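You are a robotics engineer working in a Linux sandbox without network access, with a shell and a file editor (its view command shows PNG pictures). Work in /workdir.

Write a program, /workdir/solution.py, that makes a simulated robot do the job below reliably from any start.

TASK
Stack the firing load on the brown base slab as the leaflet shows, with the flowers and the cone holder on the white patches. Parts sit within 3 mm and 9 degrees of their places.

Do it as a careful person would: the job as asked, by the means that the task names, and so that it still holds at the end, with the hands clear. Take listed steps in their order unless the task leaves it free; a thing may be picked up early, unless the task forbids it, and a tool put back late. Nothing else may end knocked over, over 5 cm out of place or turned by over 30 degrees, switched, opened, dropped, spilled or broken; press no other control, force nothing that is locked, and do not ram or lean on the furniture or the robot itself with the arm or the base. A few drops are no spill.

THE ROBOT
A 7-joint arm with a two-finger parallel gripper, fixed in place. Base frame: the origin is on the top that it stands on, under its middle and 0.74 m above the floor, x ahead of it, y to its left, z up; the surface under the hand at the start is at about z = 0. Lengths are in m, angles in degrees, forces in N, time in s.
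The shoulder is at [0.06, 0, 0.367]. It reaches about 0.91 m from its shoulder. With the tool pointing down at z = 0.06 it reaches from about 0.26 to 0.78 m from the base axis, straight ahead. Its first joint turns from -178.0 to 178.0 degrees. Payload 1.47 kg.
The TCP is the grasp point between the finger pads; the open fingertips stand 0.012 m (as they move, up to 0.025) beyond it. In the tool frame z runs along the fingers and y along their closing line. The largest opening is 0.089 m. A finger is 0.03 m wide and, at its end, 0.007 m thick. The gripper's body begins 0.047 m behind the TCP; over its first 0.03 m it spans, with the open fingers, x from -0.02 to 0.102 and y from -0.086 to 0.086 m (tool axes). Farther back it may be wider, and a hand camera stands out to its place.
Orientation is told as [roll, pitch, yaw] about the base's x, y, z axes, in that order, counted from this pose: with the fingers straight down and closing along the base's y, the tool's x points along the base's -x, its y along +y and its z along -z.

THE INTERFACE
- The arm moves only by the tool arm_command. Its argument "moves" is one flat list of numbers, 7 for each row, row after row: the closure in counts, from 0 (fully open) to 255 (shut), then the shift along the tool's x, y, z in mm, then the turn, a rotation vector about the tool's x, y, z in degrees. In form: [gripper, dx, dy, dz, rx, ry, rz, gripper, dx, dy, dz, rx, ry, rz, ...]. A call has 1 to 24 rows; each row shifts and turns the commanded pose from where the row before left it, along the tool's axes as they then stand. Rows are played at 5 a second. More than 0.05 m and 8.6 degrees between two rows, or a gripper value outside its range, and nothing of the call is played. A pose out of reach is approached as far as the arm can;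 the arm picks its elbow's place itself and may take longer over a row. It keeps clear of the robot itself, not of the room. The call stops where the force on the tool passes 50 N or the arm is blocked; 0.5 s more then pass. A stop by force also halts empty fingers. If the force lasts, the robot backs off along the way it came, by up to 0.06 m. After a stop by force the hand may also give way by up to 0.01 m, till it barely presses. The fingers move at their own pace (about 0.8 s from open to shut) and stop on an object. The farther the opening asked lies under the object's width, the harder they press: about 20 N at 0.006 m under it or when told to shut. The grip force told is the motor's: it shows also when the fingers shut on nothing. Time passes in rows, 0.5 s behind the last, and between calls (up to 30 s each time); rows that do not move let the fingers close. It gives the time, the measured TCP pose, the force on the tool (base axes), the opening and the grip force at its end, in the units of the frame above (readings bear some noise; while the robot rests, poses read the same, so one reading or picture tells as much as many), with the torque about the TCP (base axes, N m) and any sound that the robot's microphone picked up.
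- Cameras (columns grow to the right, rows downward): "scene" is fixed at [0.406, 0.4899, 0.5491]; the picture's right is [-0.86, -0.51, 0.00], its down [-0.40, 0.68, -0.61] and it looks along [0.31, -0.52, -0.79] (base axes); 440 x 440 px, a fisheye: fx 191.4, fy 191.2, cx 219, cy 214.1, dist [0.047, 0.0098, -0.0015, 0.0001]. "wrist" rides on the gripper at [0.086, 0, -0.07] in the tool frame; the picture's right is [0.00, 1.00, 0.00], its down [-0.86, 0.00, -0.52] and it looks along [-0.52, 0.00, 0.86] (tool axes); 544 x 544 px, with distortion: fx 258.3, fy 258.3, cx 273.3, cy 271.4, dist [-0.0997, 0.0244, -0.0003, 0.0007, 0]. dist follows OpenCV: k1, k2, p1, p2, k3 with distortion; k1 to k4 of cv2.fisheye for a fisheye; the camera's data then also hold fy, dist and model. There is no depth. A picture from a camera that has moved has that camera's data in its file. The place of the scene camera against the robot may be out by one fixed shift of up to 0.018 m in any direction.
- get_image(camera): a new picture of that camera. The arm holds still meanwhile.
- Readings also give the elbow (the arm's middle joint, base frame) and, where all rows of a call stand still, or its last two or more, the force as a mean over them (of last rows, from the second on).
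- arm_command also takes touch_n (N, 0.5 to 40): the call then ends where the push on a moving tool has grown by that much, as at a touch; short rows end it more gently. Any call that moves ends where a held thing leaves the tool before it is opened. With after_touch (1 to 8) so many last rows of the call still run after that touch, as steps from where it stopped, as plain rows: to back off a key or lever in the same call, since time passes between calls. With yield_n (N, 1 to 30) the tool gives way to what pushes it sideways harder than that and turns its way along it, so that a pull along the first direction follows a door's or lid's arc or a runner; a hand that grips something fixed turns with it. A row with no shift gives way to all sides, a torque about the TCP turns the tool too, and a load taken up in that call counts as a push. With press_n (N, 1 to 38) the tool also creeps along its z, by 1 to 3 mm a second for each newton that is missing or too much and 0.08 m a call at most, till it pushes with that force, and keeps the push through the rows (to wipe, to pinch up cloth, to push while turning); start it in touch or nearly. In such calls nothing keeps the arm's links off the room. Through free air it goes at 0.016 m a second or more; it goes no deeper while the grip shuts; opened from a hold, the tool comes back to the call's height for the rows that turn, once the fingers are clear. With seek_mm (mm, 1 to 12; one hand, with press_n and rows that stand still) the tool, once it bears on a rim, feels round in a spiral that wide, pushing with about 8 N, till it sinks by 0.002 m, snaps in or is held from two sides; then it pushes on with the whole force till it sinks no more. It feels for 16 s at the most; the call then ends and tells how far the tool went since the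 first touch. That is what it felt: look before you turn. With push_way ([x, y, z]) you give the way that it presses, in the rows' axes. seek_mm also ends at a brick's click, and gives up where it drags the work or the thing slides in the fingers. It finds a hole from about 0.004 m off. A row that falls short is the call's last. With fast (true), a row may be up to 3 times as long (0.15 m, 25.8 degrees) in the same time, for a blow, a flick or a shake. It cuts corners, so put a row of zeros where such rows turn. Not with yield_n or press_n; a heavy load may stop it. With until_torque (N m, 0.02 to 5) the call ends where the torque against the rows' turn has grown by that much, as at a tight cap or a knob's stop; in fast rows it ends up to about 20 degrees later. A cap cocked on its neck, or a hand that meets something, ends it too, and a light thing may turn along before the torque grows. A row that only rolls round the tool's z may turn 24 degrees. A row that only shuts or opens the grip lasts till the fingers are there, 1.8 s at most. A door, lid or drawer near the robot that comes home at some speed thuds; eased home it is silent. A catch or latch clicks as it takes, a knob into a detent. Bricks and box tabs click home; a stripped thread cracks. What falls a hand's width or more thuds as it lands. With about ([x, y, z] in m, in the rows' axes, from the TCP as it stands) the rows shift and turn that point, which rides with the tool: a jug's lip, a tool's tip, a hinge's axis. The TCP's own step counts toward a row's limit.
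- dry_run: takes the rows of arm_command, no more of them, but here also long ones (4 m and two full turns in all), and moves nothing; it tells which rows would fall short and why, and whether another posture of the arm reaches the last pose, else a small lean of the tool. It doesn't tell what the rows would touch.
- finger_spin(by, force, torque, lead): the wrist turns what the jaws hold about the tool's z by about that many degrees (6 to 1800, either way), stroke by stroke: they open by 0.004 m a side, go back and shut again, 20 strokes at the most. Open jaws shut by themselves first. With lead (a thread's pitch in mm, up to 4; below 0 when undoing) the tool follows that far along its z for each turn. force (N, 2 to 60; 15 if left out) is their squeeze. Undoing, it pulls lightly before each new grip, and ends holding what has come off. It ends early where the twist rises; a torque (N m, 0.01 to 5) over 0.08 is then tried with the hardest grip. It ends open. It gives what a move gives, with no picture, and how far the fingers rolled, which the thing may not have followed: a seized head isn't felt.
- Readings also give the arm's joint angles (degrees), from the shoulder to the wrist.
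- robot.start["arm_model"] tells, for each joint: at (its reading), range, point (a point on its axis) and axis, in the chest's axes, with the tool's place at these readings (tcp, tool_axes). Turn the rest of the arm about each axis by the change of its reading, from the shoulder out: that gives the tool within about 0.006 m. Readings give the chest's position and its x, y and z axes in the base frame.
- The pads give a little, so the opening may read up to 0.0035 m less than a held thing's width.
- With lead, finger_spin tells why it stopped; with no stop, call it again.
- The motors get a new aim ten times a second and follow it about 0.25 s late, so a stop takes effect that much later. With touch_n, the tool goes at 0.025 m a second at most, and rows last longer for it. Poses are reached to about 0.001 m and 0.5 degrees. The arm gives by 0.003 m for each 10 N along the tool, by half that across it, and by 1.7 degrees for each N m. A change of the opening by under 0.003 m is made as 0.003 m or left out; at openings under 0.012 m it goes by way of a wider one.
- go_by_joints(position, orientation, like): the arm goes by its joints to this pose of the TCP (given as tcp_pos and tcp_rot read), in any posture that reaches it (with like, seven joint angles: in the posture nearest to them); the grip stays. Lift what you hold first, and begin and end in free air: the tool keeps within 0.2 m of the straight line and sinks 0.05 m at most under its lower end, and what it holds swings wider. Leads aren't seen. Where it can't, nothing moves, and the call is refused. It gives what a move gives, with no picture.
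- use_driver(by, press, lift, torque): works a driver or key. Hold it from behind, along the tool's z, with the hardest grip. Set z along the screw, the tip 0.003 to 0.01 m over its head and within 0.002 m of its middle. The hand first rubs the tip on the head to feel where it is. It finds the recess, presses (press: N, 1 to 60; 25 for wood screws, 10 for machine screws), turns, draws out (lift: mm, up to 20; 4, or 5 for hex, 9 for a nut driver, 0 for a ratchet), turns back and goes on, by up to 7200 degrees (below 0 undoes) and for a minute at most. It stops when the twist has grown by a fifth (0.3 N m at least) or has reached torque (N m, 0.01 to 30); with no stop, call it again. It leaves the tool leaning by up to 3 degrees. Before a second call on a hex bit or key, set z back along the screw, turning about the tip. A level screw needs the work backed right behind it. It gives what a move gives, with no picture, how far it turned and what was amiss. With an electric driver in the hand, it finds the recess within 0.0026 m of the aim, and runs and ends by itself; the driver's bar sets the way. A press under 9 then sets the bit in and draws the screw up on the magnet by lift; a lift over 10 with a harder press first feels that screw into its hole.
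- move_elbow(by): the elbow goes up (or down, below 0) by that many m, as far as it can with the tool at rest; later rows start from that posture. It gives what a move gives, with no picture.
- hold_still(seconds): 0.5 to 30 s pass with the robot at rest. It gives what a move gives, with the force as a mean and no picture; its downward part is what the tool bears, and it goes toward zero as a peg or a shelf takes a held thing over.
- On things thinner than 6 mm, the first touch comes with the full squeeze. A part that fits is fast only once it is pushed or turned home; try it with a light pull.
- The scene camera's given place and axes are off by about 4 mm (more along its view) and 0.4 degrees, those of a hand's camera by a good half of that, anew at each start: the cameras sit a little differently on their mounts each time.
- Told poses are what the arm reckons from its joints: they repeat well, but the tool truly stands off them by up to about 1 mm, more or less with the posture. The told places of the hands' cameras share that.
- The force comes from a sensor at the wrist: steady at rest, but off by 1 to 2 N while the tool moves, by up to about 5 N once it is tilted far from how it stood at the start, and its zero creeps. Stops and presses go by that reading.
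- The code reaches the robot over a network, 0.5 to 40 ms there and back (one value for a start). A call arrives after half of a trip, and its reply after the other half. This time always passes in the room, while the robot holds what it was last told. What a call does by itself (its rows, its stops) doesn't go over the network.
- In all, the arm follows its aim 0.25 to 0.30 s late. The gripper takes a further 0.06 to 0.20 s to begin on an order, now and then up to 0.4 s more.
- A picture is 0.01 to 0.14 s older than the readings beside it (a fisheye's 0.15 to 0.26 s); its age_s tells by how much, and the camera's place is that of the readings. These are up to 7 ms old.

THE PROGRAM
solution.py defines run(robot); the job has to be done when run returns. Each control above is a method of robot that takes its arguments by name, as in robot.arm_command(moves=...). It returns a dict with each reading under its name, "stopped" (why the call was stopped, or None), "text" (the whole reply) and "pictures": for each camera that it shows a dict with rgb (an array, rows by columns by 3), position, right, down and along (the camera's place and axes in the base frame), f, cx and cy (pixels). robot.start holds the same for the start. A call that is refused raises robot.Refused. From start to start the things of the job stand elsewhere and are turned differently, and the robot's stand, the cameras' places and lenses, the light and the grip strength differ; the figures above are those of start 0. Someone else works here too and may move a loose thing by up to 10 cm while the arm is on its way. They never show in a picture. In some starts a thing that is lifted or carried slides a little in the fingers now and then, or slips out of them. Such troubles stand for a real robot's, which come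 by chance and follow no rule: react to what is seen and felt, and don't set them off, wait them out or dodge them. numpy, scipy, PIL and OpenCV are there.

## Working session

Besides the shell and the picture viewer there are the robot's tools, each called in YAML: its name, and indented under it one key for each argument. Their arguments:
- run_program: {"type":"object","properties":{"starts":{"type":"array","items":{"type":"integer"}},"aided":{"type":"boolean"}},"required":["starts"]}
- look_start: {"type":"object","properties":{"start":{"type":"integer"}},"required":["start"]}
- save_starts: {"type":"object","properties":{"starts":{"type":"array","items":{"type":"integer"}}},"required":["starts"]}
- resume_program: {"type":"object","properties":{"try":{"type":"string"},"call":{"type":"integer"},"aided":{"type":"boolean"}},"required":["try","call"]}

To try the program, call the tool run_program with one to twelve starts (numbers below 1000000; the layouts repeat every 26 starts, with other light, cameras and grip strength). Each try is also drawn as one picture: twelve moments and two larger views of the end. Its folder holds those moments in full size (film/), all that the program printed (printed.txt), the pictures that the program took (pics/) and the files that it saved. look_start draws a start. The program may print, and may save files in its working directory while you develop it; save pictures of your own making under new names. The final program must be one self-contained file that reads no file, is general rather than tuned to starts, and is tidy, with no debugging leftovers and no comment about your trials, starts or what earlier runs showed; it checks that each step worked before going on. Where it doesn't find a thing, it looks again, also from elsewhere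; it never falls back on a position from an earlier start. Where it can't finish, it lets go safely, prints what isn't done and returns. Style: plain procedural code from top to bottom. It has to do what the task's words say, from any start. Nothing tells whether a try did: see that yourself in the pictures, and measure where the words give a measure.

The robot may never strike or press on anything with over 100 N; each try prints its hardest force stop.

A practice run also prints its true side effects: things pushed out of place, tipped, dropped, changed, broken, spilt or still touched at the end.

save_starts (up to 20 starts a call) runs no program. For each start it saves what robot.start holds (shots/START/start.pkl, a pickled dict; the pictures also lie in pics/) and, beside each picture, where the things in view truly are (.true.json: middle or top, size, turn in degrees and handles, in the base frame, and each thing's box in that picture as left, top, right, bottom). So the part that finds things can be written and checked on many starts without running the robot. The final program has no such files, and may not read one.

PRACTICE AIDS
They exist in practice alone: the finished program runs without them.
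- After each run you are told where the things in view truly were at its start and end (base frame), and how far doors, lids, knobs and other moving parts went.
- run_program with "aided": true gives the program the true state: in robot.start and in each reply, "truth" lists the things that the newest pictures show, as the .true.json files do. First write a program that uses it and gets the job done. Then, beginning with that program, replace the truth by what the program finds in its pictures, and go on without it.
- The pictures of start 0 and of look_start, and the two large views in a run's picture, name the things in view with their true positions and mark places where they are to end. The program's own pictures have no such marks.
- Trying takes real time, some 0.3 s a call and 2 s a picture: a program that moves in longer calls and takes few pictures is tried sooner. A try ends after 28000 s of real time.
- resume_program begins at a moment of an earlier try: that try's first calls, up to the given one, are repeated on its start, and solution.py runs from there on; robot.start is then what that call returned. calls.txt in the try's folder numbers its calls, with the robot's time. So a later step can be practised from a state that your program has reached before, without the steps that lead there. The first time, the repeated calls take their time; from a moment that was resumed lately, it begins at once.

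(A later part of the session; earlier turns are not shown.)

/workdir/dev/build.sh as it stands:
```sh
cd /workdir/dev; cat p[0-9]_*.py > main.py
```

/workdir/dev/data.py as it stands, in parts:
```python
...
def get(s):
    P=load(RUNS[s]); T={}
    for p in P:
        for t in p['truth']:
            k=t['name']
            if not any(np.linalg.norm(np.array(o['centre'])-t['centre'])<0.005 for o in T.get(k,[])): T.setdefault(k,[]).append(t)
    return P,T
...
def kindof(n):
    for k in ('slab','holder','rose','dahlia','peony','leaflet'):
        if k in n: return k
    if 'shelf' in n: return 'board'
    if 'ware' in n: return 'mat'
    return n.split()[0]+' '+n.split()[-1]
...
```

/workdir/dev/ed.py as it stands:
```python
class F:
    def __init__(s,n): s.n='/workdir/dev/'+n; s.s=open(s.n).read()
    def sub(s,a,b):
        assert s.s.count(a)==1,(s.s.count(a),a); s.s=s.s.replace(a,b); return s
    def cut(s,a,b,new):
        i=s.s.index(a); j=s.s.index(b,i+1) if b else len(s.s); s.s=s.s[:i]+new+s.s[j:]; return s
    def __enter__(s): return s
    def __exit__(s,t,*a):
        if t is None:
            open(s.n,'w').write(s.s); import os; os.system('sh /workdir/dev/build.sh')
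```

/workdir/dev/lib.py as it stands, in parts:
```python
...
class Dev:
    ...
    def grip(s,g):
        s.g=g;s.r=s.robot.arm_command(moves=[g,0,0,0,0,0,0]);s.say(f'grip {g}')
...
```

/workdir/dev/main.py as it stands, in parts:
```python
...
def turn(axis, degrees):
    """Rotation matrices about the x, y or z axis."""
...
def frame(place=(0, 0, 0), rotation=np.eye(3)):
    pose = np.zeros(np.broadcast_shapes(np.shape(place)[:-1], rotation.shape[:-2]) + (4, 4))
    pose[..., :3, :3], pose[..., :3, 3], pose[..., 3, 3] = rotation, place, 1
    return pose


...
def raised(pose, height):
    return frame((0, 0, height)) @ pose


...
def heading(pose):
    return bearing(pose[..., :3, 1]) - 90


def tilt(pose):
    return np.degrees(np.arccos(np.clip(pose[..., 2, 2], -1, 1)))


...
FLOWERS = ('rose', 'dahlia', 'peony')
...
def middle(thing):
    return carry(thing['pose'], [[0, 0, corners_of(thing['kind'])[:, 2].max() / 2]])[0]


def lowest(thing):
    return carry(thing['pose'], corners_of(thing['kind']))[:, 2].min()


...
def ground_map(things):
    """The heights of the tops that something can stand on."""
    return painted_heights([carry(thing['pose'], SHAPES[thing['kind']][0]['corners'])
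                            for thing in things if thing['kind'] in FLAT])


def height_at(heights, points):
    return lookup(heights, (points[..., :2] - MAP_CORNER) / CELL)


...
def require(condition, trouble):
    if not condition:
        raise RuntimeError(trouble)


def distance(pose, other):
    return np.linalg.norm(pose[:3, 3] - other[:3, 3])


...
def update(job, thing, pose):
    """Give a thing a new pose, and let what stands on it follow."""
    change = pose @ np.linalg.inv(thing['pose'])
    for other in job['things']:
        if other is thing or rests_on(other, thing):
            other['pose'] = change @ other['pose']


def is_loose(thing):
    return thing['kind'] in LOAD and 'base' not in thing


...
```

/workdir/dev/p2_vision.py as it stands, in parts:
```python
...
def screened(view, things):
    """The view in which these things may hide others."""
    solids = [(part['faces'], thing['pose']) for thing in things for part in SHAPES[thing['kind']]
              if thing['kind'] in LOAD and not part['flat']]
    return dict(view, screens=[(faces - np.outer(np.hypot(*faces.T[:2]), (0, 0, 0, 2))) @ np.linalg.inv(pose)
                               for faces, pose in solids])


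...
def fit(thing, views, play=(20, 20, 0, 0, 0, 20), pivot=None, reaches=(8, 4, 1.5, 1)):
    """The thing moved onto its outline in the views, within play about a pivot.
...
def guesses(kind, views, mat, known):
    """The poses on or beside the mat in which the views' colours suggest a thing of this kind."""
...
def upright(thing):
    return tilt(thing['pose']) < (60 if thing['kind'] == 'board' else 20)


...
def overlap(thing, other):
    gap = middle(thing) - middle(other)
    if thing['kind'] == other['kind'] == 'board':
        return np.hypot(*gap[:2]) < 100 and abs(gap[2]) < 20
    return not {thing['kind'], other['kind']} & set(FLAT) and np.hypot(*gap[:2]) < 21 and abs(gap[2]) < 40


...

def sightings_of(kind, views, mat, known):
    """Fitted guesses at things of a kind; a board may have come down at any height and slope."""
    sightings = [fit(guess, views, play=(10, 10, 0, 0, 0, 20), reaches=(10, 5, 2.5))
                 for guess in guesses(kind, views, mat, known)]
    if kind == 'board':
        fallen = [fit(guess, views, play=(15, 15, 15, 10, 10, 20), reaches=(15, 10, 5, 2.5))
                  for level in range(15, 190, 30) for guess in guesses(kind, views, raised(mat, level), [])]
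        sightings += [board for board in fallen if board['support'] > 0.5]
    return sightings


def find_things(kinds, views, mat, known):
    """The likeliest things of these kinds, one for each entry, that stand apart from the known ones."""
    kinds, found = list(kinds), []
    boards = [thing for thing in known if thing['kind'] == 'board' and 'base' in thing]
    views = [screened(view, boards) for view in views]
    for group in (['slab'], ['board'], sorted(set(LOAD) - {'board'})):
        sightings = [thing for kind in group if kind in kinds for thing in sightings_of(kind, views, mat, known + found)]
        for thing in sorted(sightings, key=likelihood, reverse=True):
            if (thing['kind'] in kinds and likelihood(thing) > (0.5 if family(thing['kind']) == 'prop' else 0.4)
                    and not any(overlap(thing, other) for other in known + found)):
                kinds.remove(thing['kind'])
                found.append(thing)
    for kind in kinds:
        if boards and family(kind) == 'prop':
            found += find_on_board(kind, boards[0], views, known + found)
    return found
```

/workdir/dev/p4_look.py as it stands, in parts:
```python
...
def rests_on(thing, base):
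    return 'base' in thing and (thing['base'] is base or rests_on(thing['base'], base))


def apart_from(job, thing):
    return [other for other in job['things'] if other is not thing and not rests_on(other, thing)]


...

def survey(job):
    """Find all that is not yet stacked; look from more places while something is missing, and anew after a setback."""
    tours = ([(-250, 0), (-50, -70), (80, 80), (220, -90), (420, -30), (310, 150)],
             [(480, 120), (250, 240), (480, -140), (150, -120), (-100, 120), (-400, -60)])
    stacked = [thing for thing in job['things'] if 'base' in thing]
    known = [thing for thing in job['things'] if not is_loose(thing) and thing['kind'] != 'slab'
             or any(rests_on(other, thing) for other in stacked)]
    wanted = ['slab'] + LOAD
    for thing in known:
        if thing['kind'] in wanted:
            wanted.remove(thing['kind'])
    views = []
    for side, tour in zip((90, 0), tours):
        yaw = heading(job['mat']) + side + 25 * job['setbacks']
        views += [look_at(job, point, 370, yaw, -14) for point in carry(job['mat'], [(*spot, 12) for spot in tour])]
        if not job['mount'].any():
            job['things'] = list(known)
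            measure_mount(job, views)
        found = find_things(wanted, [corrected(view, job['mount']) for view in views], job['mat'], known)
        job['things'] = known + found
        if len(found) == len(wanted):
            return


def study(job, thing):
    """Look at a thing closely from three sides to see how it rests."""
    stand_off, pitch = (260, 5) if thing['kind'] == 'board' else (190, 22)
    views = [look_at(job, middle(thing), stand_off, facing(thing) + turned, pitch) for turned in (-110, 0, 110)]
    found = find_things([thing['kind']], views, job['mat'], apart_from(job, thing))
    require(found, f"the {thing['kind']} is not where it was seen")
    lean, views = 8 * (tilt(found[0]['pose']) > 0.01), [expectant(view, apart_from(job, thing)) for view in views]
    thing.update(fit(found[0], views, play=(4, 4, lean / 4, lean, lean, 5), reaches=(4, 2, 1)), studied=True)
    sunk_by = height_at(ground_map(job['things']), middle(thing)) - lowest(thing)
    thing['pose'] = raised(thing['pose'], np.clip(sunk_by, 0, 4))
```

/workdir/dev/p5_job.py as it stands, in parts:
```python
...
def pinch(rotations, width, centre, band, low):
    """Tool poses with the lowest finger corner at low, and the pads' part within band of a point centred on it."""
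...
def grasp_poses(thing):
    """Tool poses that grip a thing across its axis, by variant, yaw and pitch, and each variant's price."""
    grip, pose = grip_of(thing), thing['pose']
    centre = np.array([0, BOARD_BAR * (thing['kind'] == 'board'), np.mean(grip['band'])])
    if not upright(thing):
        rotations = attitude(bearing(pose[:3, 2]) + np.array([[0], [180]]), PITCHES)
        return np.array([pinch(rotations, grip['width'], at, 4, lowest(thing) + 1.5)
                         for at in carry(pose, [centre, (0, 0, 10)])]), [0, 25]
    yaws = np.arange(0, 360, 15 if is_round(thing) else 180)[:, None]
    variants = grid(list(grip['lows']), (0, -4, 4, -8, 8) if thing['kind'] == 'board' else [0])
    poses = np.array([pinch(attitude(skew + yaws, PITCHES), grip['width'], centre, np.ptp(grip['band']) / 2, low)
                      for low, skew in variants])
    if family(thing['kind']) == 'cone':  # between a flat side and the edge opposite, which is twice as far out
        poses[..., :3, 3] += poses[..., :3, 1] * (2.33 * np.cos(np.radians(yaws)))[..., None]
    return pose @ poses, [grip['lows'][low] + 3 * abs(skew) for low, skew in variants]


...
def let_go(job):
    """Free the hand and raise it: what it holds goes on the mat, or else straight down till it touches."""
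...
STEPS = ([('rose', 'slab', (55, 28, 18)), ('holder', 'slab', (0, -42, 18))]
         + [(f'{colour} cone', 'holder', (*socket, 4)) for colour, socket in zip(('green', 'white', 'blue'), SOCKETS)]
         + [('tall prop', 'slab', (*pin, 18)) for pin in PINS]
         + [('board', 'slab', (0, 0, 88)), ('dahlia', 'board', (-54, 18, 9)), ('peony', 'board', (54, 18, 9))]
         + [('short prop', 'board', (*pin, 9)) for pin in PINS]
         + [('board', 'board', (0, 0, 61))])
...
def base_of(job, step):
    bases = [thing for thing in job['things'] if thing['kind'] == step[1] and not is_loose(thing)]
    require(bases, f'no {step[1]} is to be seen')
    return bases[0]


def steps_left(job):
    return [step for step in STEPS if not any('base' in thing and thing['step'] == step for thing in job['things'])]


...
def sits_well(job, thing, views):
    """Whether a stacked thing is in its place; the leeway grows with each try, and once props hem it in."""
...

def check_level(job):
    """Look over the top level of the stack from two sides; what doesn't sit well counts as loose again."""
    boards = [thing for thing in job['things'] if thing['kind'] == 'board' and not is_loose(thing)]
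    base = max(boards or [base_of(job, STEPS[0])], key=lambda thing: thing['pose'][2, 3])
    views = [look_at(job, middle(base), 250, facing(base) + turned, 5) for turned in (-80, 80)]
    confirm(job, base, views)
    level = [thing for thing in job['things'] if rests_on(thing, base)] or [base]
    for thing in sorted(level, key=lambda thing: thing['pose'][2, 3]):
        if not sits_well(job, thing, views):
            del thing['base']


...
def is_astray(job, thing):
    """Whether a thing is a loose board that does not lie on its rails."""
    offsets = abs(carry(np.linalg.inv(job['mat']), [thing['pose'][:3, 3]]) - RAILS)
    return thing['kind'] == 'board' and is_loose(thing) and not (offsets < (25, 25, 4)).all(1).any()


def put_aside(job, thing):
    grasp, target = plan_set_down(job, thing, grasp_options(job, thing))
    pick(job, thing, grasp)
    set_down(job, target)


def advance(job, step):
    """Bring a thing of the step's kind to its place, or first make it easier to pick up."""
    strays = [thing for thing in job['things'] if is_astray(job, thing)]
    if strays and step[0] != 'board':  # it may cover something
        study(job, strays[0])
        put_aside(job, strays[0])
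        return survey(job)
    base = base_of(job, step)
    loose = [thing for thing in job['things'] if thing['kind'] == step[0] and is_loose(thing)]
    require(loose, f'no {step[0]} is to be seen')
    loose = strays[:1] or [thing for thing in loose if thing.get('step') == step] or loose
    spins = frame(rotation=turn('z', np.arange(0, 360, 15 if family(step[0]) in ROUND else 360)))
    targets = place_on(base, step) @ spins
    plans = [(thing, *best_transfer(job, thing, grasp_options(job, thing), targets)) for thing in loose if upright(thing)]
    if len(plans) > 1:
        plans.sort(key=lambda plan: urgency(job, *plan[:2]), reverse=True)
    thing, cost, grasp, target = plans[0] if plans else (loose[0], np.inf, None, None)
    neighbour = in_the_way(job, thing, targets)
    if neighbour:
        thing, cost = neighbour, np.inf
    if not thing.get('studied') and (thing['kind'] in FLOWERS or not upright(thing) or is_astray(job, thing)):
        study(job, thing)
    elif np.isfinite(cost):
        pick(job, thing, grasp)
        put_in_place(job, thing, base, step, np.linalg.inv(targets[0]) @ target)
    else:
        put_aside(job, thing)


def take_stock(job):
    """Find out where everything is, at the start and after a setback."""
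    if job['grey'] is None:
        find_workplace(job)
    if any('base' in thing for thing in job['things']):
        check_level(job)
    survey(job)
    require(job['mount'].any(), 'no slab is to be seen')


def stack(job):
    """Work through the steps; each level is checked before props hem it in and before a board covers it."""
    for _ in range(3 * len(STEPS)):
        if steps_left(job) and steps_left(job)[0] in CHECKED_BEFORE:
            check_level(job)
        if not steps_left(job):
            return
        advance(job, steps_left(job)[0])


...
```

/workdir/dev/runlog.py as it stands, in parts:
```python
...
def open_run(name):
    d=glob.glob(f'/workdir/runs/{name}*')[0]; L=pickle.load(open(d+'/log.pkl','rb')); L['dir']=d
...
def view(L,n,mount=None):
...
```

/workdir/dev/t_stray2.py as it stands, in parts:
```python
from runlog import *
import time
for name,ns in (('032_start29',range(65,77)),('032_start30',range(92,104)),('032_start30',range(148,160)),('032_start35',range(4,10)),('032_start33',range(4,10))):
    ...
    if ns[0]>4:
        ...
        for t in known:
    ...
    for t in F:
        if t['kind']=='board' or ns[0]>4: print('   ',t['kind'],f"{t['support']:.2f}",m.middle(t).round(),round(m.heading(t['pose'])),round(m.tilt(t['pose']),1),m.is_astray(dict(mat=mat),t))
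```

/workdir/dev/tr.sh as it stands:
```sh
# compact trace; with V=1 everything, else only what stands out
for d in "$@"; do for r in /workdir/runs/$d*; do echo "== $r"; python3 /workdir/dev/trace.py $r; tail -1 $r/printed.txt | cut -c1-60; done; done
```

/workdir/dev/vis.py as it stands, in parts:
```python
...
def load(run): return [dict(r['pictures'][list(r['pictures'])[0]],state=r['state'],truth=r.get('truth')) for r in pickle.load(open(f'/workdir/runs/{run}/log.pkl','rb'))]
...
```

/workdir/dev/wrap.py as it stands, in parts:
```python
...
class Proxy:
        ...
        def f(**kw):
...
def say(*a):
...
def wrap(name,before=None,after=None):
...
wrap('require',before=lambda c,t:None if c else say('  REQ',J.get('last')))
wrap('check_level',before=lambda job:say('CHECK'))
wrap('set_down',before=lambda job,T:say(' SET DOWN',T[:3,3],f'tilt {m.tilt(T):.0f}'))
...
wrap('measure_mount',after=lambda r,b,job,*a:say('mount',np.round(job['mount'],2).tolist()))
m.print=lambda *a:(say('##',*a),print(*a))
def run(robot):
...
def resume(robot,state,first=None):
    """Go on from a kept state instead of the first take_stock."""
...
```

View /tmp/o.png

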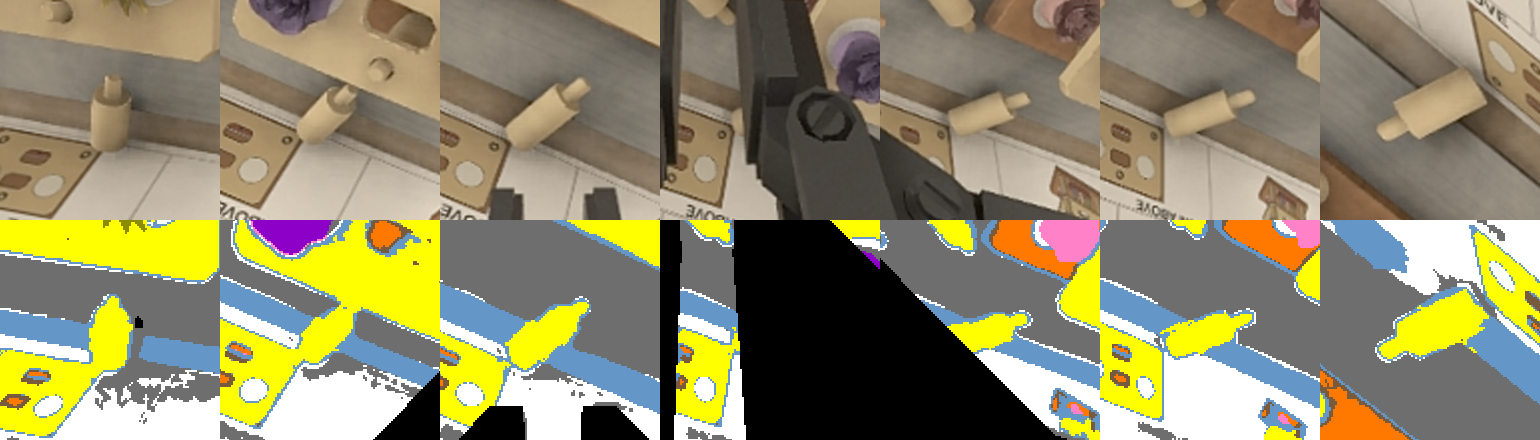

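```bash
cd /workdir/dev; cat > /tmp/e.py <<'EOF'
import sys; sys.path.insert(0,'/workdir/dev')
from ed import F
with F('p2_vision.py') as f:
    f.cut('def sightings_of(kind, views, mat, known):','def find_things(','''def sightings_of(kind, views, mat, known):
    """Fitted guesses at things of a kind; what has fallen may slope, and a board may rest at any height."""
    level = list(guesses(kind, views, mat, known))
    fallen = [guess for guess in level if not upright(guess) and kind not in FLOWERS]
    if kind == 'board':
        fallen = [guess for height in range(15, 190, 30) for guess in guesses(kind, views, raised(mat, height), [])]
    fallen = [fit(guess, views, play=(15, 15, 15, 10, 10, 20), reaches=(15, 10, 5, 2.5)) for guess in fallen]
    return ([fit(guess, views, play=(10, 10, 0, 0, 0, 20), reaches=(10, 5, 2.5)) for guess in level]
            + [thing for thing in fallen if thing['support'] > 0.6])


''')
EOF
python /tmp/e.py; sed -i "s/^import time$/import time; m.find_on_board=lambda *a:[]/; s/if t\['kind'\]=='board' or ns\[0\]>4/if not m.upright(t) or m.tilt(t['pose'])>0.01 or 'prop' in t['kind'] and ns[0]>4/" t_stray2.py; python t_stray2.py
```

```text
032_start29 7 6 15s
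    board 0.92 [ 783. -270.   36.] -204 0.2 True
    short prop 0.89 [369. 149.  47.] -228 0.0 False
    short prop 0.88 [ 564. -209.   47.] -219 0.0 False
    short prop 0.88 [431. 126.  47.] -221 0.0 False
    peony 0.89 [258. 219.  21.] -148 70.0 False
032_start30 5 5 18s
    board 0.98 [ 592. -281.   23.] -256 9.0 True
    short prop 0.96 [ 383. -203.   25.] 84 90.8 False
    short prop 0.91 [ 506. -510.   28.] -2 104.8 False
    short prop 0.91 [ 305. -304.   26.] 45 72.2 False
032_start30 2 2 16s
    board 0.98 [ 592. -281.   23.] -256 9.2 True
    short prop 0.90 [ 305. -304.   26.] 86 72.5 False
032_start35 16 16 17s
032_start33 16 16 18s
```

```bash
cd /workdir/dev; cat > /tmp/e.py <<'EOF'
import sys; sys.path.insert(0,'/workdir/dev')
from ed import F
with F('p5_job.py') as f:
    f.sub("""        return np.array([pinch(rotations, grip['width'], at, 4, lowest(thing) + 1.5)
""","""        return np.array([pinch(rotations, grip['width'], at, 4, max(lowest(thing), at[2] - grip['width'] / 2) + 1.5)
""")
EOF
python /tmp/e.py
cat > mkresume.sh <<'EOF'
# sh mkresume.sh RUN CALL : solution.py that goes on after a setback at that call
cat > /workdir/solution.py <<END
import sys,pickle; sys.path.insert(0,'/workdir/dev'); import wrap
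def run(robot):
    S=pickle.load(open('/workdir/runs/$1/log.pkl','rb'))['states']; state=S[max(c for c in S if c<=$2)]
    def first(job):
        job.update(grip=255,held=None); wrap.m.let_go(job); wrap.m.take_stock(job)
    wrap.resume(robot,state,first)
END
EOF
sh mkresume.sh 032_start29 330; sed -n '328,332p' ../runs/032_start29/calls.txt;  sed -n '489,493p' ../runs/032_start30/calls.txt; python t_plan.py 2>&1 | tail -12 | cut -c1-200
```

```text
328 471.8 s arm_command
329 473.3 s hold_still
330 475.7 s go_by_joints
331 476.9 s arm_command
332 478.3 s arm_command
489 668.5 s get_image
490 671.1 s go_by_joints
491 672.2 s arm_command
492 673.2 s arm_command
493 674.7 s hold_still
```

resume_program:
  try: "032_start29"
  call: 330
  aided: true

```text
start 29: the program ran to its end; ended at 953 s after 311 calls; force stops 0; side effects: none; picture: runs/034_start29/film.png
truly, at the start (base frame, m): kiln base slab middle [0.612, -0.067, 0.026], turned 135.0 degrees; tall kiln prop middle [0.644, -0.215, 0.056], turned 89.0 degrees; tall kiln prop middle [0.35, 0.046, 0.056], turned 135.0 degrees; tall kiln prop middle [0.322, 0.099, 0.056], turned 94.0 degrees; kiln shelf board middle [0.861, -0.171, 0.029], turned 135.0 degrees; short kiln prop middle [0.564, -0.209, 0.047], turned 122.0 degrees; short kiln prop middle [0.431, 0.126, 0.047], turned -163.0 degrees; short kiln prop middle [0.37, 0.149, 0.047], turned 160.0 degrees; kiln shelf board middle [0.745, -0.288, 0.029], turned 135.0 degrees; unfired rose middle [0.454, 0.318, 0.03], turned 139.0 degrees; unfired dahlia middle [0.476, 0.18, 0.028], turned -39.0 degrees; unfired peony middle [0.259, 0.219, 0.021], turned 93.0 degrees; cone holder middle [0.69, 0.043, 0.02], turned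 -158.0 degrees; green firing cone middle [0.479, 0.253, 0.041], turned 135.0 degrees; white firing cone middle [0.578, 0.154, 0.041], turned 135.0 degrees; blue firing cone middle [0.529, 0.204, 0.041], turned 135.0 degrees
truly, at the end (base frame, m): kiln base slab middle [0.612, -0.067, 0.026], turned 135.0 degrees; tall kiln prop middle [0.594, 0.017, 0.074], turned 38.0 degrees; kiln shelf board middle [0.612, -0.067, 0.105], turned 135.0 degrees; short kiln prop middle [0.594, 0.017, 0.144], turned 135.0 degrees; short kiln prop middle [0.576, -0.102, 0.144], turned -169.0 degrees; short kiln prop middle [0.696, -0.085, 0.144], turned -146.0 degrees; kiln shelf board middle [0.612, -0.067, 0.166], turned 135.0 degrees; unfired rose middle [0.552, -0.047, 0.048], turned 158.0 degrees; unfired peony middle [0.561, -0.043, 0.127], turned -87.0 degrees; cone holder middle [0.641, -0.037, 0.038], turned 135.0 degrees; blue firing cone middle [0.62, -0.017, 0.063], turned 134.0 degrees; kiln ware board middle [0.626, -0.053, 0.012], turned 135.0 degrees; firing load leaflet middle [0.425, -0.258, 0.133], turned 133.0 degrees
Setback: no board is to be seen
calls 311 pics 69 608s {'arm_command': 250, 'go_by_joints': 175, 'hold_still': 62, 'get_image': 45}
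```

```bash
cd /workdir/dev; sh tr.sh 034_start29 | cut -c1-200; python score.py 034; sh mkresume.sh 032_start30 491
```

```text
== /workdir/runs/034_start29
C
44 p14 survey peony L 0.88 18
C C
65 p21 board [783 -270 41] y-204 p-24; hand s0.99 [-1. -0.3 -4.8] ry0.4
da
132 p34 study peony s0.92 tilt 70
132 p34 peony [258 219 21] y-57 p30 lying; SET DOWN [632.1 95.9 12.] tilt 0
pe C sh sh sh
250 p53 CHECK REQ ('hold_still', '', [0.608, -0.0796, 0.2788], [0.2, -0.1, 0.0], 0.0381)
257 p55 ## Setback: no board is to be seen
C
282 p63 survey 19
C bo
calls 311 pics 69 608s {'arm_command': 250, 'go_by_joints': 
034_start29 ro 1.6 ho 0.8 gr 1.0 wh 0.7 bl 1.1 ta 0.7 ta 1.2 ta 0.4 bo 0.0 da 0.4 pe 1.5 sh 0.7 sh 0.3 sh 0.4 bo 0.0
```

resume_program:
  try: "032_start30"
  call: 491
  aided: true

```text
start 30: the program ran to its end; ended at 2148 s after 641 calls; force stops 0; side effects: kiln short broken; picture: runs/035_start30/film.png
truly, at the start (base frame, m): kiln base slab middle [0.448, -0.341, 0.026], turned 91.0 degrees; tall kiln prop middle [0.569, -0.195, 0.056], turned 166.0 degrees; tall kiln prop middle [0.384, -0.036, 0.056], turned 171.0 degrees; tall kiln prop middle [0.317, 0.063, 0.056], turned 22.0 degrees; kiln shelf board middle [0.556, -0.589, 0.029], turned 91.0 degrees; short kiln prop middle [0.255, -0.074, 0.012], turned 92.0 degrees; short kiln prop middle [0.494, 0.061, 0.047], turned 179.0 degrees; short kiln prop middle [0.455, 0.051, 0.047], turned -3.0 degrees; kiln shelf board middle [0.391, -0.592, 0.029], turned 91.0 degrees; unfired rose middle [0.455, -0.045, 0.03], turned -94.0 degrees; unfired dahlia middle [0.571, 0.042, 0.028], turned -111.0 degrees; unfired peony middle [0.322, -0.4, 0.03], turned 174.0 degrees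; cone holder middle [0.569, -0.431, 0.02], turned 60.0 degrees; green firing cone middle [0.575, -0.018, 0.041], turned 91.0 degrees; white firing cone middle [0.577, -0.158, 0.041], turned 91.0 degrees; blue firing cone middle [0.576, -0.088, 0.041], turned 91.0 degrees
truly, at the end (base frame, m): kiln base slab middle [0.448, -0.341, 0.026], turned 91.0 degrees; tall kiln prop middle [0.497, -0.412, 0.074], turned -119.0 degrees; kiln shelf board middle [0.449, -0.341, 0.105], turned 92.0 degrees; short kiln prop middle [0.481, -0.365, 0.121], turned -143.0 degrees; kiln shelf board middle [0.432, -0.225, 0.085], turned 94.0 degrees; unfired rose middle [0.42, -0.287, 0.048], turned -76.0 degrees; unfired dahlia middle [0.441, -0.396, 0.125], turned -134.0 degrees; kiln ware board middle [0.468, -0.34, 0.012], turned 91.0 degrees
Setback: the board is not where it was seen
Setback: no dahlia is to be seen
Setback: the hand did not get where it was sent
Setback: no slab is to be seen
Setback: no slab is to be seen
Setback: no slab is to be seen
Setback: no slab is to be seen
Setback: no slab is to be seen
Setback: no slab is to be seen
Setback: no slab is to be seen
Setback: no slab is to be seen
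Setback: no slab is to be seen
Setback: no slab is to be seen
Setback: no slab is to be seen
Setback: no slab is to be seen
Setback: no slab is to be seen
Not done: the rose is not in its place on the slab.
Not done: the holder is not in its place on the slab.
Not done: the green cone is not in its place on the holder.
Not done: the white cone is not in its place on the holder.
Not done: the blue cone is not in its place on the holder.
Not done: the tall prop is not in its place on the slab.
Not done: the tall prop is not in its place on the slab.
Not done: the tall prop is not in its place on the slab.
Not done: the board is not in its place on the slab.
Not done: the dahlia is not in its place on the board.
Not done: the peony is not in its place on the board.
Not done: the short prop is not in its place on the board.
Not done: the short prop is not in its place on the board.
Not done: the short prop is not in its place on the board.
Not done: the board is not in its place on the board.
calls 641 pics 204 3340s {'arm_command': 295, 'go_by_joints': 731, 'hold_still': 188, 'get_image': 136}
```

```bash
cd /workdir/dev; V=1 sh tr.sh 035_start30 | head -40 | cut -c1-330; grep -v "^\[[0-9]* p[0-9]* [0-9]*s\]   " ../runs/035_start30/trace.txt | head -30 | cut -c1-220
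```

```text
== /workdir/runs/035_start30
2 p0 CHECK board s0.20 [-0.1 -0.3]; peony s0.17 [-1. -0.5]; short s0.06 [-2.2 -4.3]; short s0.22 [-0.5 -0.2]; short s0.19 [-0.6 -0.1]; dahlia s0.00/36 [0. 0.]
44 p14 survey 15
53 p17 study board s0.99 tilt 0
53 p17 board [453 -326 187] y-263 p-0; board s0.32 [-0.2 -0.1]; REQ ('hold_still', '', [0.4554, -0.3265, 0.2686], [-1.2, 0.1, 0.4], 0.0347)
57 p18 ## Setback: the board is not where it was seen
58 p18 CHECK board s0.92/11 [0.1 -0.1]; board s0.92/11 [0. 0.]
100 p32 survey 13 REQ ('hold_still', '', [0.4877, -0.6405, 0.2801], [-0.6, -0.6, -0.3], 0.0347)
100 p32 ## Setback: no dahlia is to be seen
101 p32 CHECK board s0.12 [0.1 0.]; board s0.12 [0.1 0.]
143 p46 survey 12
C
144 p46 SOUND heard: thud slab s0.02 [0.7 0.5]; holder s0.01 [-0. 0.1]; rose s0.00 [0. 0.]; THERE? False [[0, 10, 10, 10, 10, 10, 10], [3, 3, 3, 3, 3, 3, 3]]; tall s0.28 [-1. -0.2]; tall s0.29 [0.9 -0.5]; green s0.00 [0. 0.]; blue s0.22 [-0.1 0.1]; white s0.03 [2.5 -0.1]
ro
154 p48 STOP arm_command stopped in row 1: the held thing left the tool REQ ('arm_command', 'stopped in row 1: the held thing left the tool; the commande', [0.422, -0.2926, 0.1331], [-2.6, -1.5, 6.0], 0.0661)
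154 p48 ## Setback: the hand did not get where it was sent
192 p60 survey 3 REQ ('hold_still', '', [0.3903, -0.7016, 0.2586], [-0.3, -1.3, -0.3], 0.0619)
192 p60 ## Setback: no slab is to be seen
229 p72 survey 3 REQ ('hold_still', '', [0.445, -0.6768, 0.2794], [-0.7, -1.1, -0.2], 0.0619)
229 p72 ## Setback: no slab is to be seen
266 p84 survey 3 REQ ('hold_still', '', [0.4505, -0.6696, 0.2789], [-0.6, -1.2, -0.2], 0.0619)
266 p84 ## Setback: no slab is to be seen
303 p96 survey 3 REQ ('hold_still', '', [0.3907, -0.7023, 0.2588], [0.0, -1.4, -0.3], 0.0619)
303 p96 ## Setback: no slab is to be seen
340 p108 survey 3 REQ ('hold_still', '', [0.5452, -0.5882, 0.258], [-0.3, -1.1, -0.1], 0.0619)
340 p108 ## Setback: no slab is to be seen
378 p120 survey 3 REQ ('hold_still', '', [0.5196, -0.5883, 0.258], [-0.3, -1.3, 0.1], 0.0619)
378 p120 ## Setback: no slab is to be seen
415 p132 survey 3 REQ ('hold_still', '', [0.404, -0.6647, 0.2575], [-0.4, -1.6, 0.0], 0.0619)
415 p132 ## Setback: no slab is to be seen
452 p144 survey 3 REQ ('hold_still', '', [0.3939, -0.6887, 0.2585], [-0.4, -1.5, 0.0], 0.0619)
452 p144 ## Setback: no slab is to be seen
489 p156 survey 3 REQ ('hold_still', '', [0.5595, -0.5904, 0.2593], [-0.7, -1.0, 0.3], 0.0619)
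489 p156 ## Setback: no slab is to be seen
527 p168 survey 3 REQ ('hold_still', '', [0.5053, -0.6331, 0.2794], [-0.5, -0.9, 0.4], 0.0619)
527 p168 ## Setback: no slab is to be seen
564 p180 survey 3 REQ ('hold_still', '', [0.5159, -0.631, 0.2796], [-0.4, -1.4, 0.4], 0.0619)
564 p180 ## Setback: no slab is to be seen
601 p192 survey 3 REQ ('hold_still', '', [0.5595, -0.5902, 0.259], [-0.1, -1.1, 0.4], 0.0619)
601 p192 ## Setback: no slab is to be seen
[2 p0 674s] CHECK
[44 p14 753s] survey  15
[53 p17 796s] study board s0.99 tilt 0
[53 p17 796s] PICK board [ 453 -326  187] y-263 p-0 
[57 p18 807s] ## Setback: the board is not where it was seen
[58 p18 808s] CHECK
[100 p32 891s] survey  13
[100 p32 891s] ## Setback: no dahlia is to be seen
[101 p32 922s] CHECK
[143 p46 989s] survey  12
[143 p46 989s] CHECK
[144 p46 1011s] SOUND heard: thud
[149 p48 1017s]  THERE? False [[0, 10, 10, 10, 10, 10, 10], [3, 3, 3, 3, 3, 3, 3]]
[149 p48 1017s] PICK rose [ 420 -286   48] y-104 p-6 
[154 p48 1026s] STOP arm_command stopped in row 1: the held thing left the tool; the commanded pose is now the measured one
[154 p48 1026s] ## Setback: the hand did not get where it was sent
[192 p60 1091s] survey  3
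[192 p60 1091s] ## Setback: no slab is to be seen
[229 p72 1174s] survey  3
[229 p72 1174s] ## Setback: no slab is to be seen
[266 p84 1256s] survey  3
[266 p84 1256s] ## Setback: no slab is to be seen
[303 p96 1346s] survey  3
[303 p96 1346s] ## Setback: no slab is to be seen
[340 p108 1446s] survey  3
[340 p108 1446s] ## Setback: no slab is to be seen
[378 p120 1530s] survey  3
[378 p120 1530s] ## Setback: no slab is to be seen
[415 p132 1617s] survey  3
[415 p132 1617s] ## Setback: no slab is to be seen
```

View /workdir/runs/035_start30/film.png

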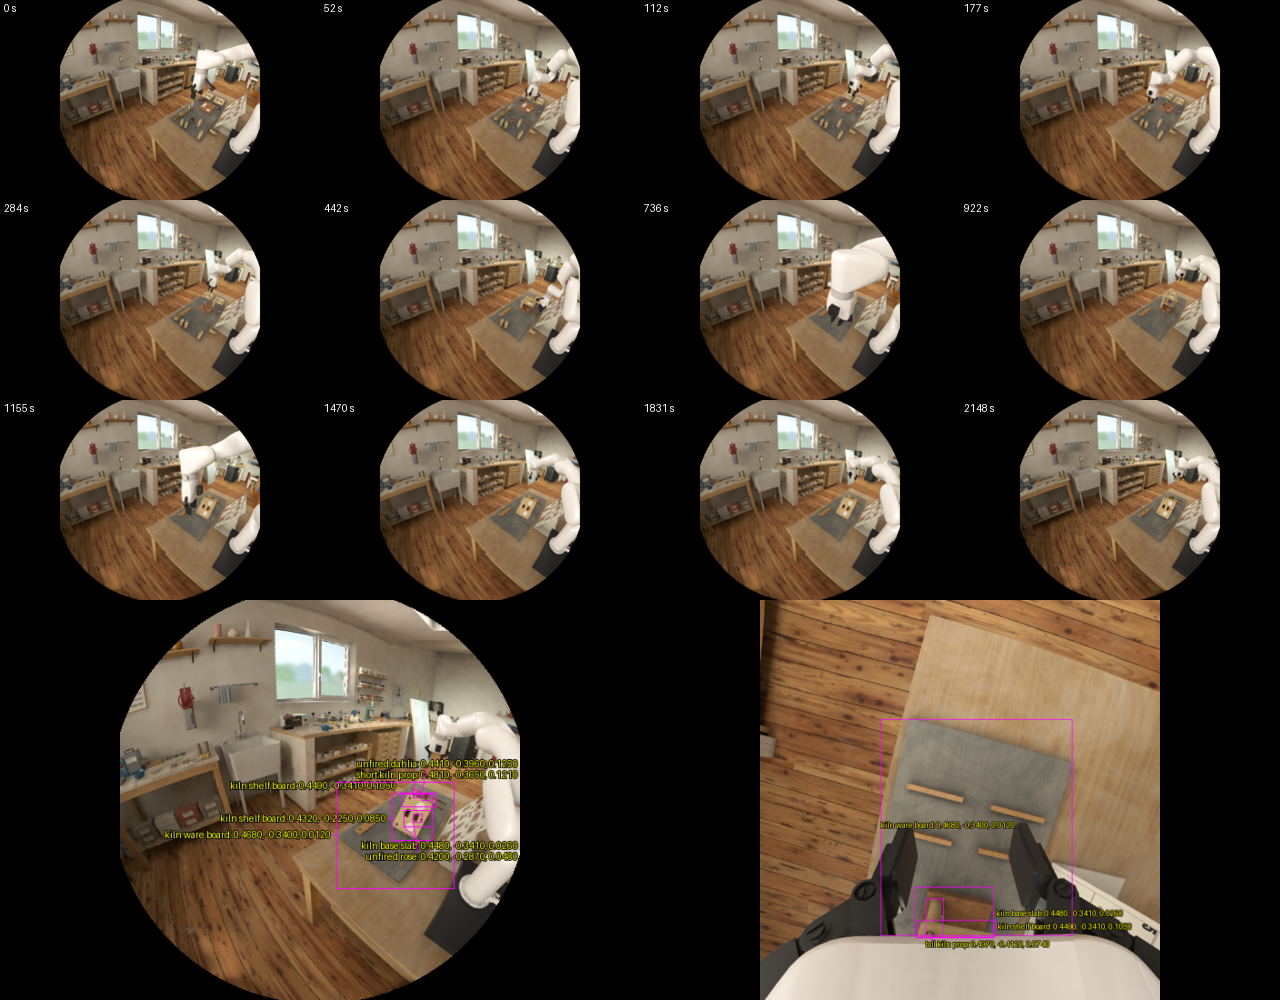

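```bash
cd /workdir/dev; cat > /tmp/e.py <<'EOF'
import sys; sys.path.insert(0,'/workdir/dev')
from ed import F
with F('p4_look.py') as f:
    f.sub("height_at(ground_map(job['things']), middle(thing))","height_at(ground_map(apart_from(job, thing)), middle(thing))")
with F('p5_job.py') as f:
    f.sub('def check_level(job):','def check_level(job, newest=None):')
    f.sub("if rests_on(thing, base)] or [base]","if rests_on(thing, base) or thing is newest]")
    f.sub("""not sits_well(job, thing, views):
        check_level(job)
""","""not sits_well(job, thing, views):
        check_level(job, thing)
""")
    f.sub("""    strays = [thing for thing in job['things'] if is_astray(job, thing)]
    if strays and step[0] != 'board':  # it may cover something
        study(job, strays[0])
        put_aside(job, strays[0])
        return survey(job)
    base = base_of(job, step)
""","""    base = base_of(job, step)
    strays = [thing for thing in job['things'] if is_astray(job, thing)]
    if strays and (step[0] != 'board' or distance(strays[0]['pose'], base['pose']) < 190):  # it may cover something
        study(job, strays[0])
        put_aside(job, strays[0])
        return take_stock(job)
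""")
    f.cut("    if any('base' in thing for thing in job['things']):\n        check_level(job)\n    survey(job)","def stack(job):","""    survey(job)
    require(job['mount'].any(), 'no slab is to be seen')
    left = steps_left(job)
    if left != STEPS:
        check_level(job)
    if left != steps_left(job):
        survey(job)


""")
with F('wrap.py') as f:
    f.sub("wrap('check_level',before=lambda job:say('CHECK'))","wrap('check_level',before=lambda job,*a:say('CHECK'))")
    f.sub("m.print=lambda *a:(say('##',*a),print(*a))","""SAID=[]
def told(*a):
    say('##',*a); print(*a); SAID.append((str(a),len(m.steps_left(J['job'])) if 'job' in J else 0))
    if len(SAID)>2 and len(set(SAID[-3:]))==1 and a[0]=='Setback:': raise Done
m.print=told""")
EOF
python /tmp/e.py; cat > t_stray3.py <<'EOF'
from runlog import *
for name,ns in (('035_start30',range(3,9)),('035_start30',range(21,27)),('035_start30',range(35,41)),('035_start30',range(49,55)),('032_start29',range(65,71)),('034_start29',range(58,64))):
    L=open_run(name); V=[view(L,n) for n in ns]; mat=L['mat']
    T={tuple(t['centre']):t for n in ns for t in L['truth'][n] or [] if 'shelf' in t['name']}
    print(name,ns,[(t['centre'],t['tilt']) for t in T.values()])
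    B=[dict(kind='board',pose=m.frame((*np.array(c[:2])*1000,100),m.turn('z',t['yaw']))) for c,t in T.items() if abs(c[2]-.105)<.003 and t['tilt']<2]
    V=[m.screened(v,B) for v in V]; G=[g for h in range(15,190,30) for g in m.guesses('board',V,m.raised(mat,h),[])]
    for tag,W in (('plain',V),('expect',[dict(v,expectant=True) for v in V])):
        S=sorted([m.fit(g,W,play=(15,15,15,10,10,20),reaches=(15,10,5,2.5)) for g in G],key=lambda s:-s['support']); out=[]
        for s in S:
            if not any(m.overlap(s,o) for o in out): out.append(s)
        print('  ',tag,' | '.join(f"{s['support']:.2f}/{s['in_sight']:.0f} {m.middle(s).round().astype(int)} t{m.tilt(s['pose']):.0f}" for s in out[:4]))
EOF
python t_stray3.py
```

```text
035_start30 range(3, 9) [([0.449, -0.341, 0.105], 0), ([0.453, -0.326, 0.184], 0)]
   plain 0.93/408 [ 453 -327  184] t0 | 0.24/509 [ 449 -342  105] t0 | 0.15/599 [ 238 -221   51] t3 | 0.13/504 [ 276 -460   43] t3
   expect 0.99/408 [ 453 -327  184] t0 | 0.29/257 [ 272 -701   84] t4 | 0.27/307 [ 135 -828    9] t4 | 0.27/312 [ 290 -737   44] t4
035_start30 range(21, 27) [([0.449, -0.341, 0.105], 0), ([0.453, -0.326, 0.184], 0)]
   plain 0.91/451 [ 453 -326  184] t0 | 0.22/479 [ 449 -342  105] t0 | 0.16/427 [ 228 -428   58] t4 | 0.14/560 [ 265 -251   41] t10
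   expect 0.39/471 [ 451 -331  181] t1 | 0.36/324 [ 154 -792   16] t4 | 0.30/567 [ 449 -342  105] t0 | 0.24/470 [ 309 -571   76] t7
035_start30 range(35, 41) [([0.449, -0.341, 0.105], 0), ([0.453, -0.326, 0.184], 0)]
   plain 0.92/402 [ 453 -327  184] t0 | 0.21/467 [ 225 -225   79] t1 | 0.19/447 [ 449 -342  105] t0 | 0.14/609 [ 232 -260   21] t2
   expect 0.97/402 [ 453 -327  184] t0 | 0.35/480 [ 221 -224   71] t6 | 0.29/248 [ 448 -342  105] t1 | 0.23/610 [ 231 -260   20] t4
035_start30 range(49, 55) [([0.449, -0.341, 0.105], 0), ([0.432, -0.225, 0.085], 51)]
   plain 0.47/448 [ 448 -342  105] t0 | 0.23/381 [ 431 -236   60] t7 | 0.20/445 [ 453 -231   18] t8 | 0.16/537 [ 233 -259   42] t3
   expect 0.52/448 [ 448 -342  105] t0 | 0.27/612 [ 237 -260   49] t5 | 0.25/581 [ 348 -229   79] t4 | 0.23/392 [ 432 -235   55] t2
032_start29 range(65, 71) [([0.783, -0.27, 0.038], 0), ([0.745, -0.288, 0.029], 0)]
   plain 0.93/355 [ 783 -270   36] t0 | 0.30/389 [ 696 -217   49] t10 | 0.28/306 [ 748 -241   81] t7 | 0.14/236 [ 676 -238  146] t5
   expect 0.97/355 [ 783 -270   36] t0 | 0.35/313 [ 754 -246   73] t6 | 0.28/345 [ 758 -212  140] t4 | 0.27/317 [ 782 -256  112] t6
034_start29 range(58, 64) [([0.612, -0.067, 0.105], 0), ([0.745, -0.288, 0.029], 0)]
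   plain 0.97/302 [ 744 -288   27] t0 | 0.30/466 [611 -68 104] t1 | 0.21/310 [ 754 -279   68] t15 | 0.08/501 [648 -93 174] t7
   expect 0.97/302 [ 744 -288   27] t0 | 0.29/352 [ 713 -164  168] t1 | 0.28/451 [687 -46 140] t5 | 0.28/304 [ 752 -289   66] t13
```

```bash
cd /workdir/dev; cat > t_stray4.py <<'EOF'
from runlog import *
L=open_run('035_start30'); mat=L['mat']; job=L['states'][min(L['states'])]; m.find_on_board=lambda *a:[]
known=[t for t in job['things'] if not m.is_loose(t)]; print([t['kind'] for t in known], [t['kind'] for t in job['things'] if m.is_loose(t)])
B=[t for t in known if t['kind']=='board']
for ns in (range(21,27),range(21,33),range(35,47)):
    V=[m.screened(view(L,n),B) for n in ns]
    S=m.sightings_of('board',V,mat,known); print(len(S),[(round(s['support'],2),m.middle(s).round()) for s in sorted(S,key=lambda s:-s['support'])[:3]])
    G=[g for h in range(15,190,30) for g in m.guesses('board',V,m.raised(mat,h),[])]
    for g in G:
        if np.linalg.norm(g['pose'][:2,3]-(453,-326))<60 and g['pose'][2,3]>120:
            s=m.fit(g,V,play=(15,15,15,10,10,20),reaches=(15,10,5,2.5)); print('   ',g['pose'][:3,3].round(),round(m.heading(g['pose'])),'->',round(s['support'],2),s['pose'][:3,3].round(),round(m.heading(s['pose'])))
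EOF
python t_stray4.py
```

```text
['robot', 'mat', 'leaflet', 'slab', 'board', 'tall prop', 'holder', 'tall prop', 'green cone', 'tall prop', 'blue cone', 'white cone', 'rose'] ['board', 'short prop']
27 [(np.float64(0.91), array([ 453., -326.,  184.])), (np.float64(0.84), array([ 453., -327.,  184.])), (np.float64(0.07), array([ 302., -708.,    4.]))]
    [ 465. -313.  135.] -269 -> 0.08 [ 459. -316.  125.] -269
    [ 465. -313.  135.] -261 -> 0.06 [ 465. -323.  129.] -260
    [ 465. -313.  135.] -253 -> 0.03 [ 468. -319.  131.] -251
    [ 465. -313.  135.] -245 -> 0.05 [ 471. -318.  134.] -244
    [ 465. -313.  135.] -37 -> 0.04 [ 466. -316.  130.] -37
    [ 465. -313.  135.] -29 -> 0.04 [ 467. -316.  128.] -31
    [ 465. -313.  135.] -21 -> 0.04 [ 462. -316.  136.] -24
    [ 445. -343.  165.] -269 -> 0.91 [ 453. -326.  179.] -264
    [ 445. -343.  165.] -261 -> 0.84 [ 453. -327.  179.] -264
    [ 445. -343.  165.] -253 -> 0.46 [ 452. -329.  178.] -263
    [ 449. -268.  165.] 59 -> 0.05 [ 452. -268.  164.] 59
    [ 449. -268.  165.] 67 -> 0.1 [ 451. -268.  162.] 70
    [ 449. -268.  165.] 75 -> 0.09 [ 451. -263.  162.] 76
18 [(np.float64(0.1), array([ 221., -266.,    4.])), (np.float64(0.08), array([ 222., -264.,    4.])), (np.float64(0.08), array([ 221., -267.,    4.]))]
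    [ 465. -316.  135.] -269 -> 0.06 [ 466. -320.  132.] -264
    [ 465. -316.  135.] -261 -> 0.05 [ 465. -320.  132.] -261
    [ 465. -316.  135.] -253 -> 0.05 [ 464. -319.  133.] -254
    [ 465. -316.  135.] -245 -> 0.03 [ 470. -318.  132.] -245
    [ 445. -346.  165.] -269 -> 0.17 [ 449. -340.  170.] -264
    [ 445. -346.  165.] -261 -> 0.2 [ 449. -337.  172.] -264
    [ 445. -346.  165.] -253 -> 0.16 [ 451. -338.  173.] -262
    [ 498. -291.  165.] -141 -> 0.02 [ 500. -293.  168.] -141
    [ 498. -291.  165.] -133 -> 0.02 [ 500. -291.  163.] -136
    [ 498. -291.  165.] -125 -> 0.03 [ 498. -293.  162.] -126
    [ 498. -291.  165.] -117 -> 0.04 [ 499. -291.  164.] -118
    [ 498. -291.  165.] -109 -> 0.02 [ 497. -291.  167.] -109
    [ 498. -291.  165.] 3 -> 0.03 [ 494. -293.  160.] 1
    [ 498. -291.  165.] 11 -> 0.05 [ 494. -294.  162.] 8
16 [(np.float64(0.05), array([ 260., -754.,    4.])), (np.float64(0.04), array([ 261., -761.,    4.])), (np.float64(0.03), array([ 225., -827.,    4.]))]
    [ 465. -313.  135.] -269 -> 0.04 [ 466. -318.  137.] -266
    [ 465. -313.  135.] -261 -> 0.04 [ 465. -319.  137.] -260
    [ 465. -313.  135.] -253 -> 0.05 [ 467. -317.  138.] -254
    [ 465. -313.  135.] -149 -> 0.03 [ 461. -311.  132.] -151
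    [ 465. -313.  135.] -141 -> 0.03 [ 460. -315.  133.] -143
    [ 465. -313.  135.] -13 -> 0.04 [ 465. -312.  132.] -10
    [ 465. -313.  135.] -5 -> 0.05 [ 466. -315.  131.] -4
    [ 465. -313.  135.] 83 -> 0.03 [ 465. -313.  137.] 85
    [ 445. -340.  165.] -269 -> 0.58 [ 451. -327.  177.] -265
    [ 445. -340.  165.] -261 -> 0.38 [ 452. -328.  177.] -263
    [ 445. -340.  165.] -253 -> 0.16 [ 448. -332.  167.] -258
```

```bash
cd /workdir/dev; cat > t_stray5.py <<'EOF'
from runlog import *
import time
cases=[]
for name,ns,tr in (('035_start30',range(3,15),(453,-326,184)),('035_start30',range(21,33),(453,-326,184)),('035_start30',range(35,47),(453,-326,184)),('035_start30',range(35,41),(453,-326,184)),('035_start30',range(49,55),(432,-225,85)),('032_start29',range(65,77),(783,-270,38)),('032_start30',range(92,104),(592,-280,23))):
    L=open_run(name); B=[dict(kind='board',pose=m.frame((449,-341,100),m.turn('z',91)))] if 'start30' in name else []
    cases.append(([m.screened(view(L,n),B) for n in ns],L['mat'],tr))
for stepz,reaches in ((30,(20,20,15,10,5,2.5)),(20,(15,10,5,2.5)),(20,(20,20,15,10,5,2.5))):
    out=[]; t0=time.time()
    for V,mat,tr in cases:
        S=[m.fit(g,V,play=(20,20,20,15,15,20),reaches=reaches) for h in range(20,190,stepz) for g in m.guesses('board',V,m.raised(mat,h),[])]
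        ok=[s for s in S if np.linalg.norm(m.middle(s)-tr)<5]; out.append(f"{len(ok)}:{max([s['support'] for s in ok],default=0):.2f}")
    print(stepz,reaches,out,f'{(time.time()-t0)/len(cases):.0f}s')
EOF
python t_stray5.py
```

```text
30 (20, 20, 15, 10, 5, 2.5) ['3:0.91', '3:0.90', '3:0.90', '6:0.92', '1:0.91', '8:0.92', '5:0.98'] 12s
20 (15, 10, 5, 2.5) ['6:0.91', '3:0.90', '6:0.91', '6:0.92', '0:0.00', '7:0.92', '4:0.98'] 15s
20 (20, 20, 15, 10, 5, 2.5) ['6:0.91', '3:0.90', '6:0.90', '9:0.92', '3:0.91', '11:0.92', '7:0.98'] 19s
```

```bash
cd /workdir/dev; cat > /tmp/e.py <<'EOF'
import sys; sys.path.insert(0,'/workdir/dev')
from ed import F
with F('p2_vision.py') as f:
    f.sub("for height in range(15, 190, 30)","for height in range(20, 190, 20)")
    f.sub("play=(15, 15, 15, 10, 10, 20), reaches=(15, 10, 5, 2.5)) for guess in fallen]","play=(20, 20, 20, 15, 15, 20), reaches=(20, 20, 15, 10, 5, 2.5)) for guess in fallen]")
EOF
python /tmp/e.py; cat > t_surv.py <<'EOF'
# first survey of recorded runs against the truth
from runlog import *
from multiprocessing import Pool
import time,re
def one(d):
    L=open_run(d.split('/')[-1]); n0=[int(k[1]) for l in open(d+'/trace.txt') for k in [re.match(r'\[\d+ p(\d+) \d+s\] mount',l)] if k][0]-9
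    ns=range(n0,n0+6); V=[view(L,n) for n in ns]; known=[t for t in L['things'] if t['kind'] in('robot','mat','leaflet')]
    t0=time.time(); F=m.find_things(['slab']+m.LOAD,V,L['mat'],known); T=[t for n in ns for t in L['truth'][n] or []]; out=[]
    for t in F:
        c=[x for x in T if kindof(x['name'])==t['kind']]; x=min(c,key=lambda x:np.linalg.norm(np.array(x['centre'])*1000-m.middle(t)),default=None)
        if x is None: continue
        e=np.linalg.norm(np.array(x['centre'])*1000-m.middle(t))
        if e>6 or abs(x.get('tilt',0)-m.tilt(t['pose']))>6 or (x.get('tilt',0)==0)!=(m.tilt(t['pose'])<0.01): out.append(f"{t['kind']} e{e:.0f} tilt {m.tilt(t['pose']):.0f}/{x.get('tilt')} s{t['support']:.2f}")
    return f"{d[-11:]} {len(F)} {time.time()-t0:.0f}s {out}"
if __name__=='__main__':
    for r in Pool(2).imap(one,sorted(d for a in sys.argv[1:] for d in glob.glob(f'/workdir/runs/{a}*'))): print(r,flush=True)
EOF
OMP_NUM_THREADS=1 python t_surv.py 032 027 023
```

```text
/023_start0 16 26s []
023_start17 16 23s []
023_start20 16 28s []
/023_start5 16 25s []
/023_start6 16 26s []
/023_start7 16 26s []
027_start10 16 24s []
027_start15 16 26s []
027_start16 16 26s []
027_start18 16 29s []
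027_start19 16 26s []
027_start21 16 25s []
027_start23 16 25s []
027_start24 16 26s []
032_start26 16 27s []
032_start27 16 26s []
032_start28 16 24s []
032_start29 16 25s []
032_start30 16 25s []
032_start31 16 24s []
032_start32 16 25s []
032_start33 16 25s []
032_start34 16 27s []
032_start35 16 27s []
032_start36 16 25s []
032_start49 16 25s []
```

```bash
cd /workdir/dev; sh build.sh; python -c "import wrap" && sh mkresume.sh 032_start30 491; cat ../solution.py | head -3
```

```text
import sys,pickle; sys.path.insert(0,'/workdir/dev'); import wrap
def run(robot):
    S=pickle.load(open('/workdir/runs/032_start30/log.pkl','rb'))['states']; state=S[max(c for c in S if c<=491)]
```

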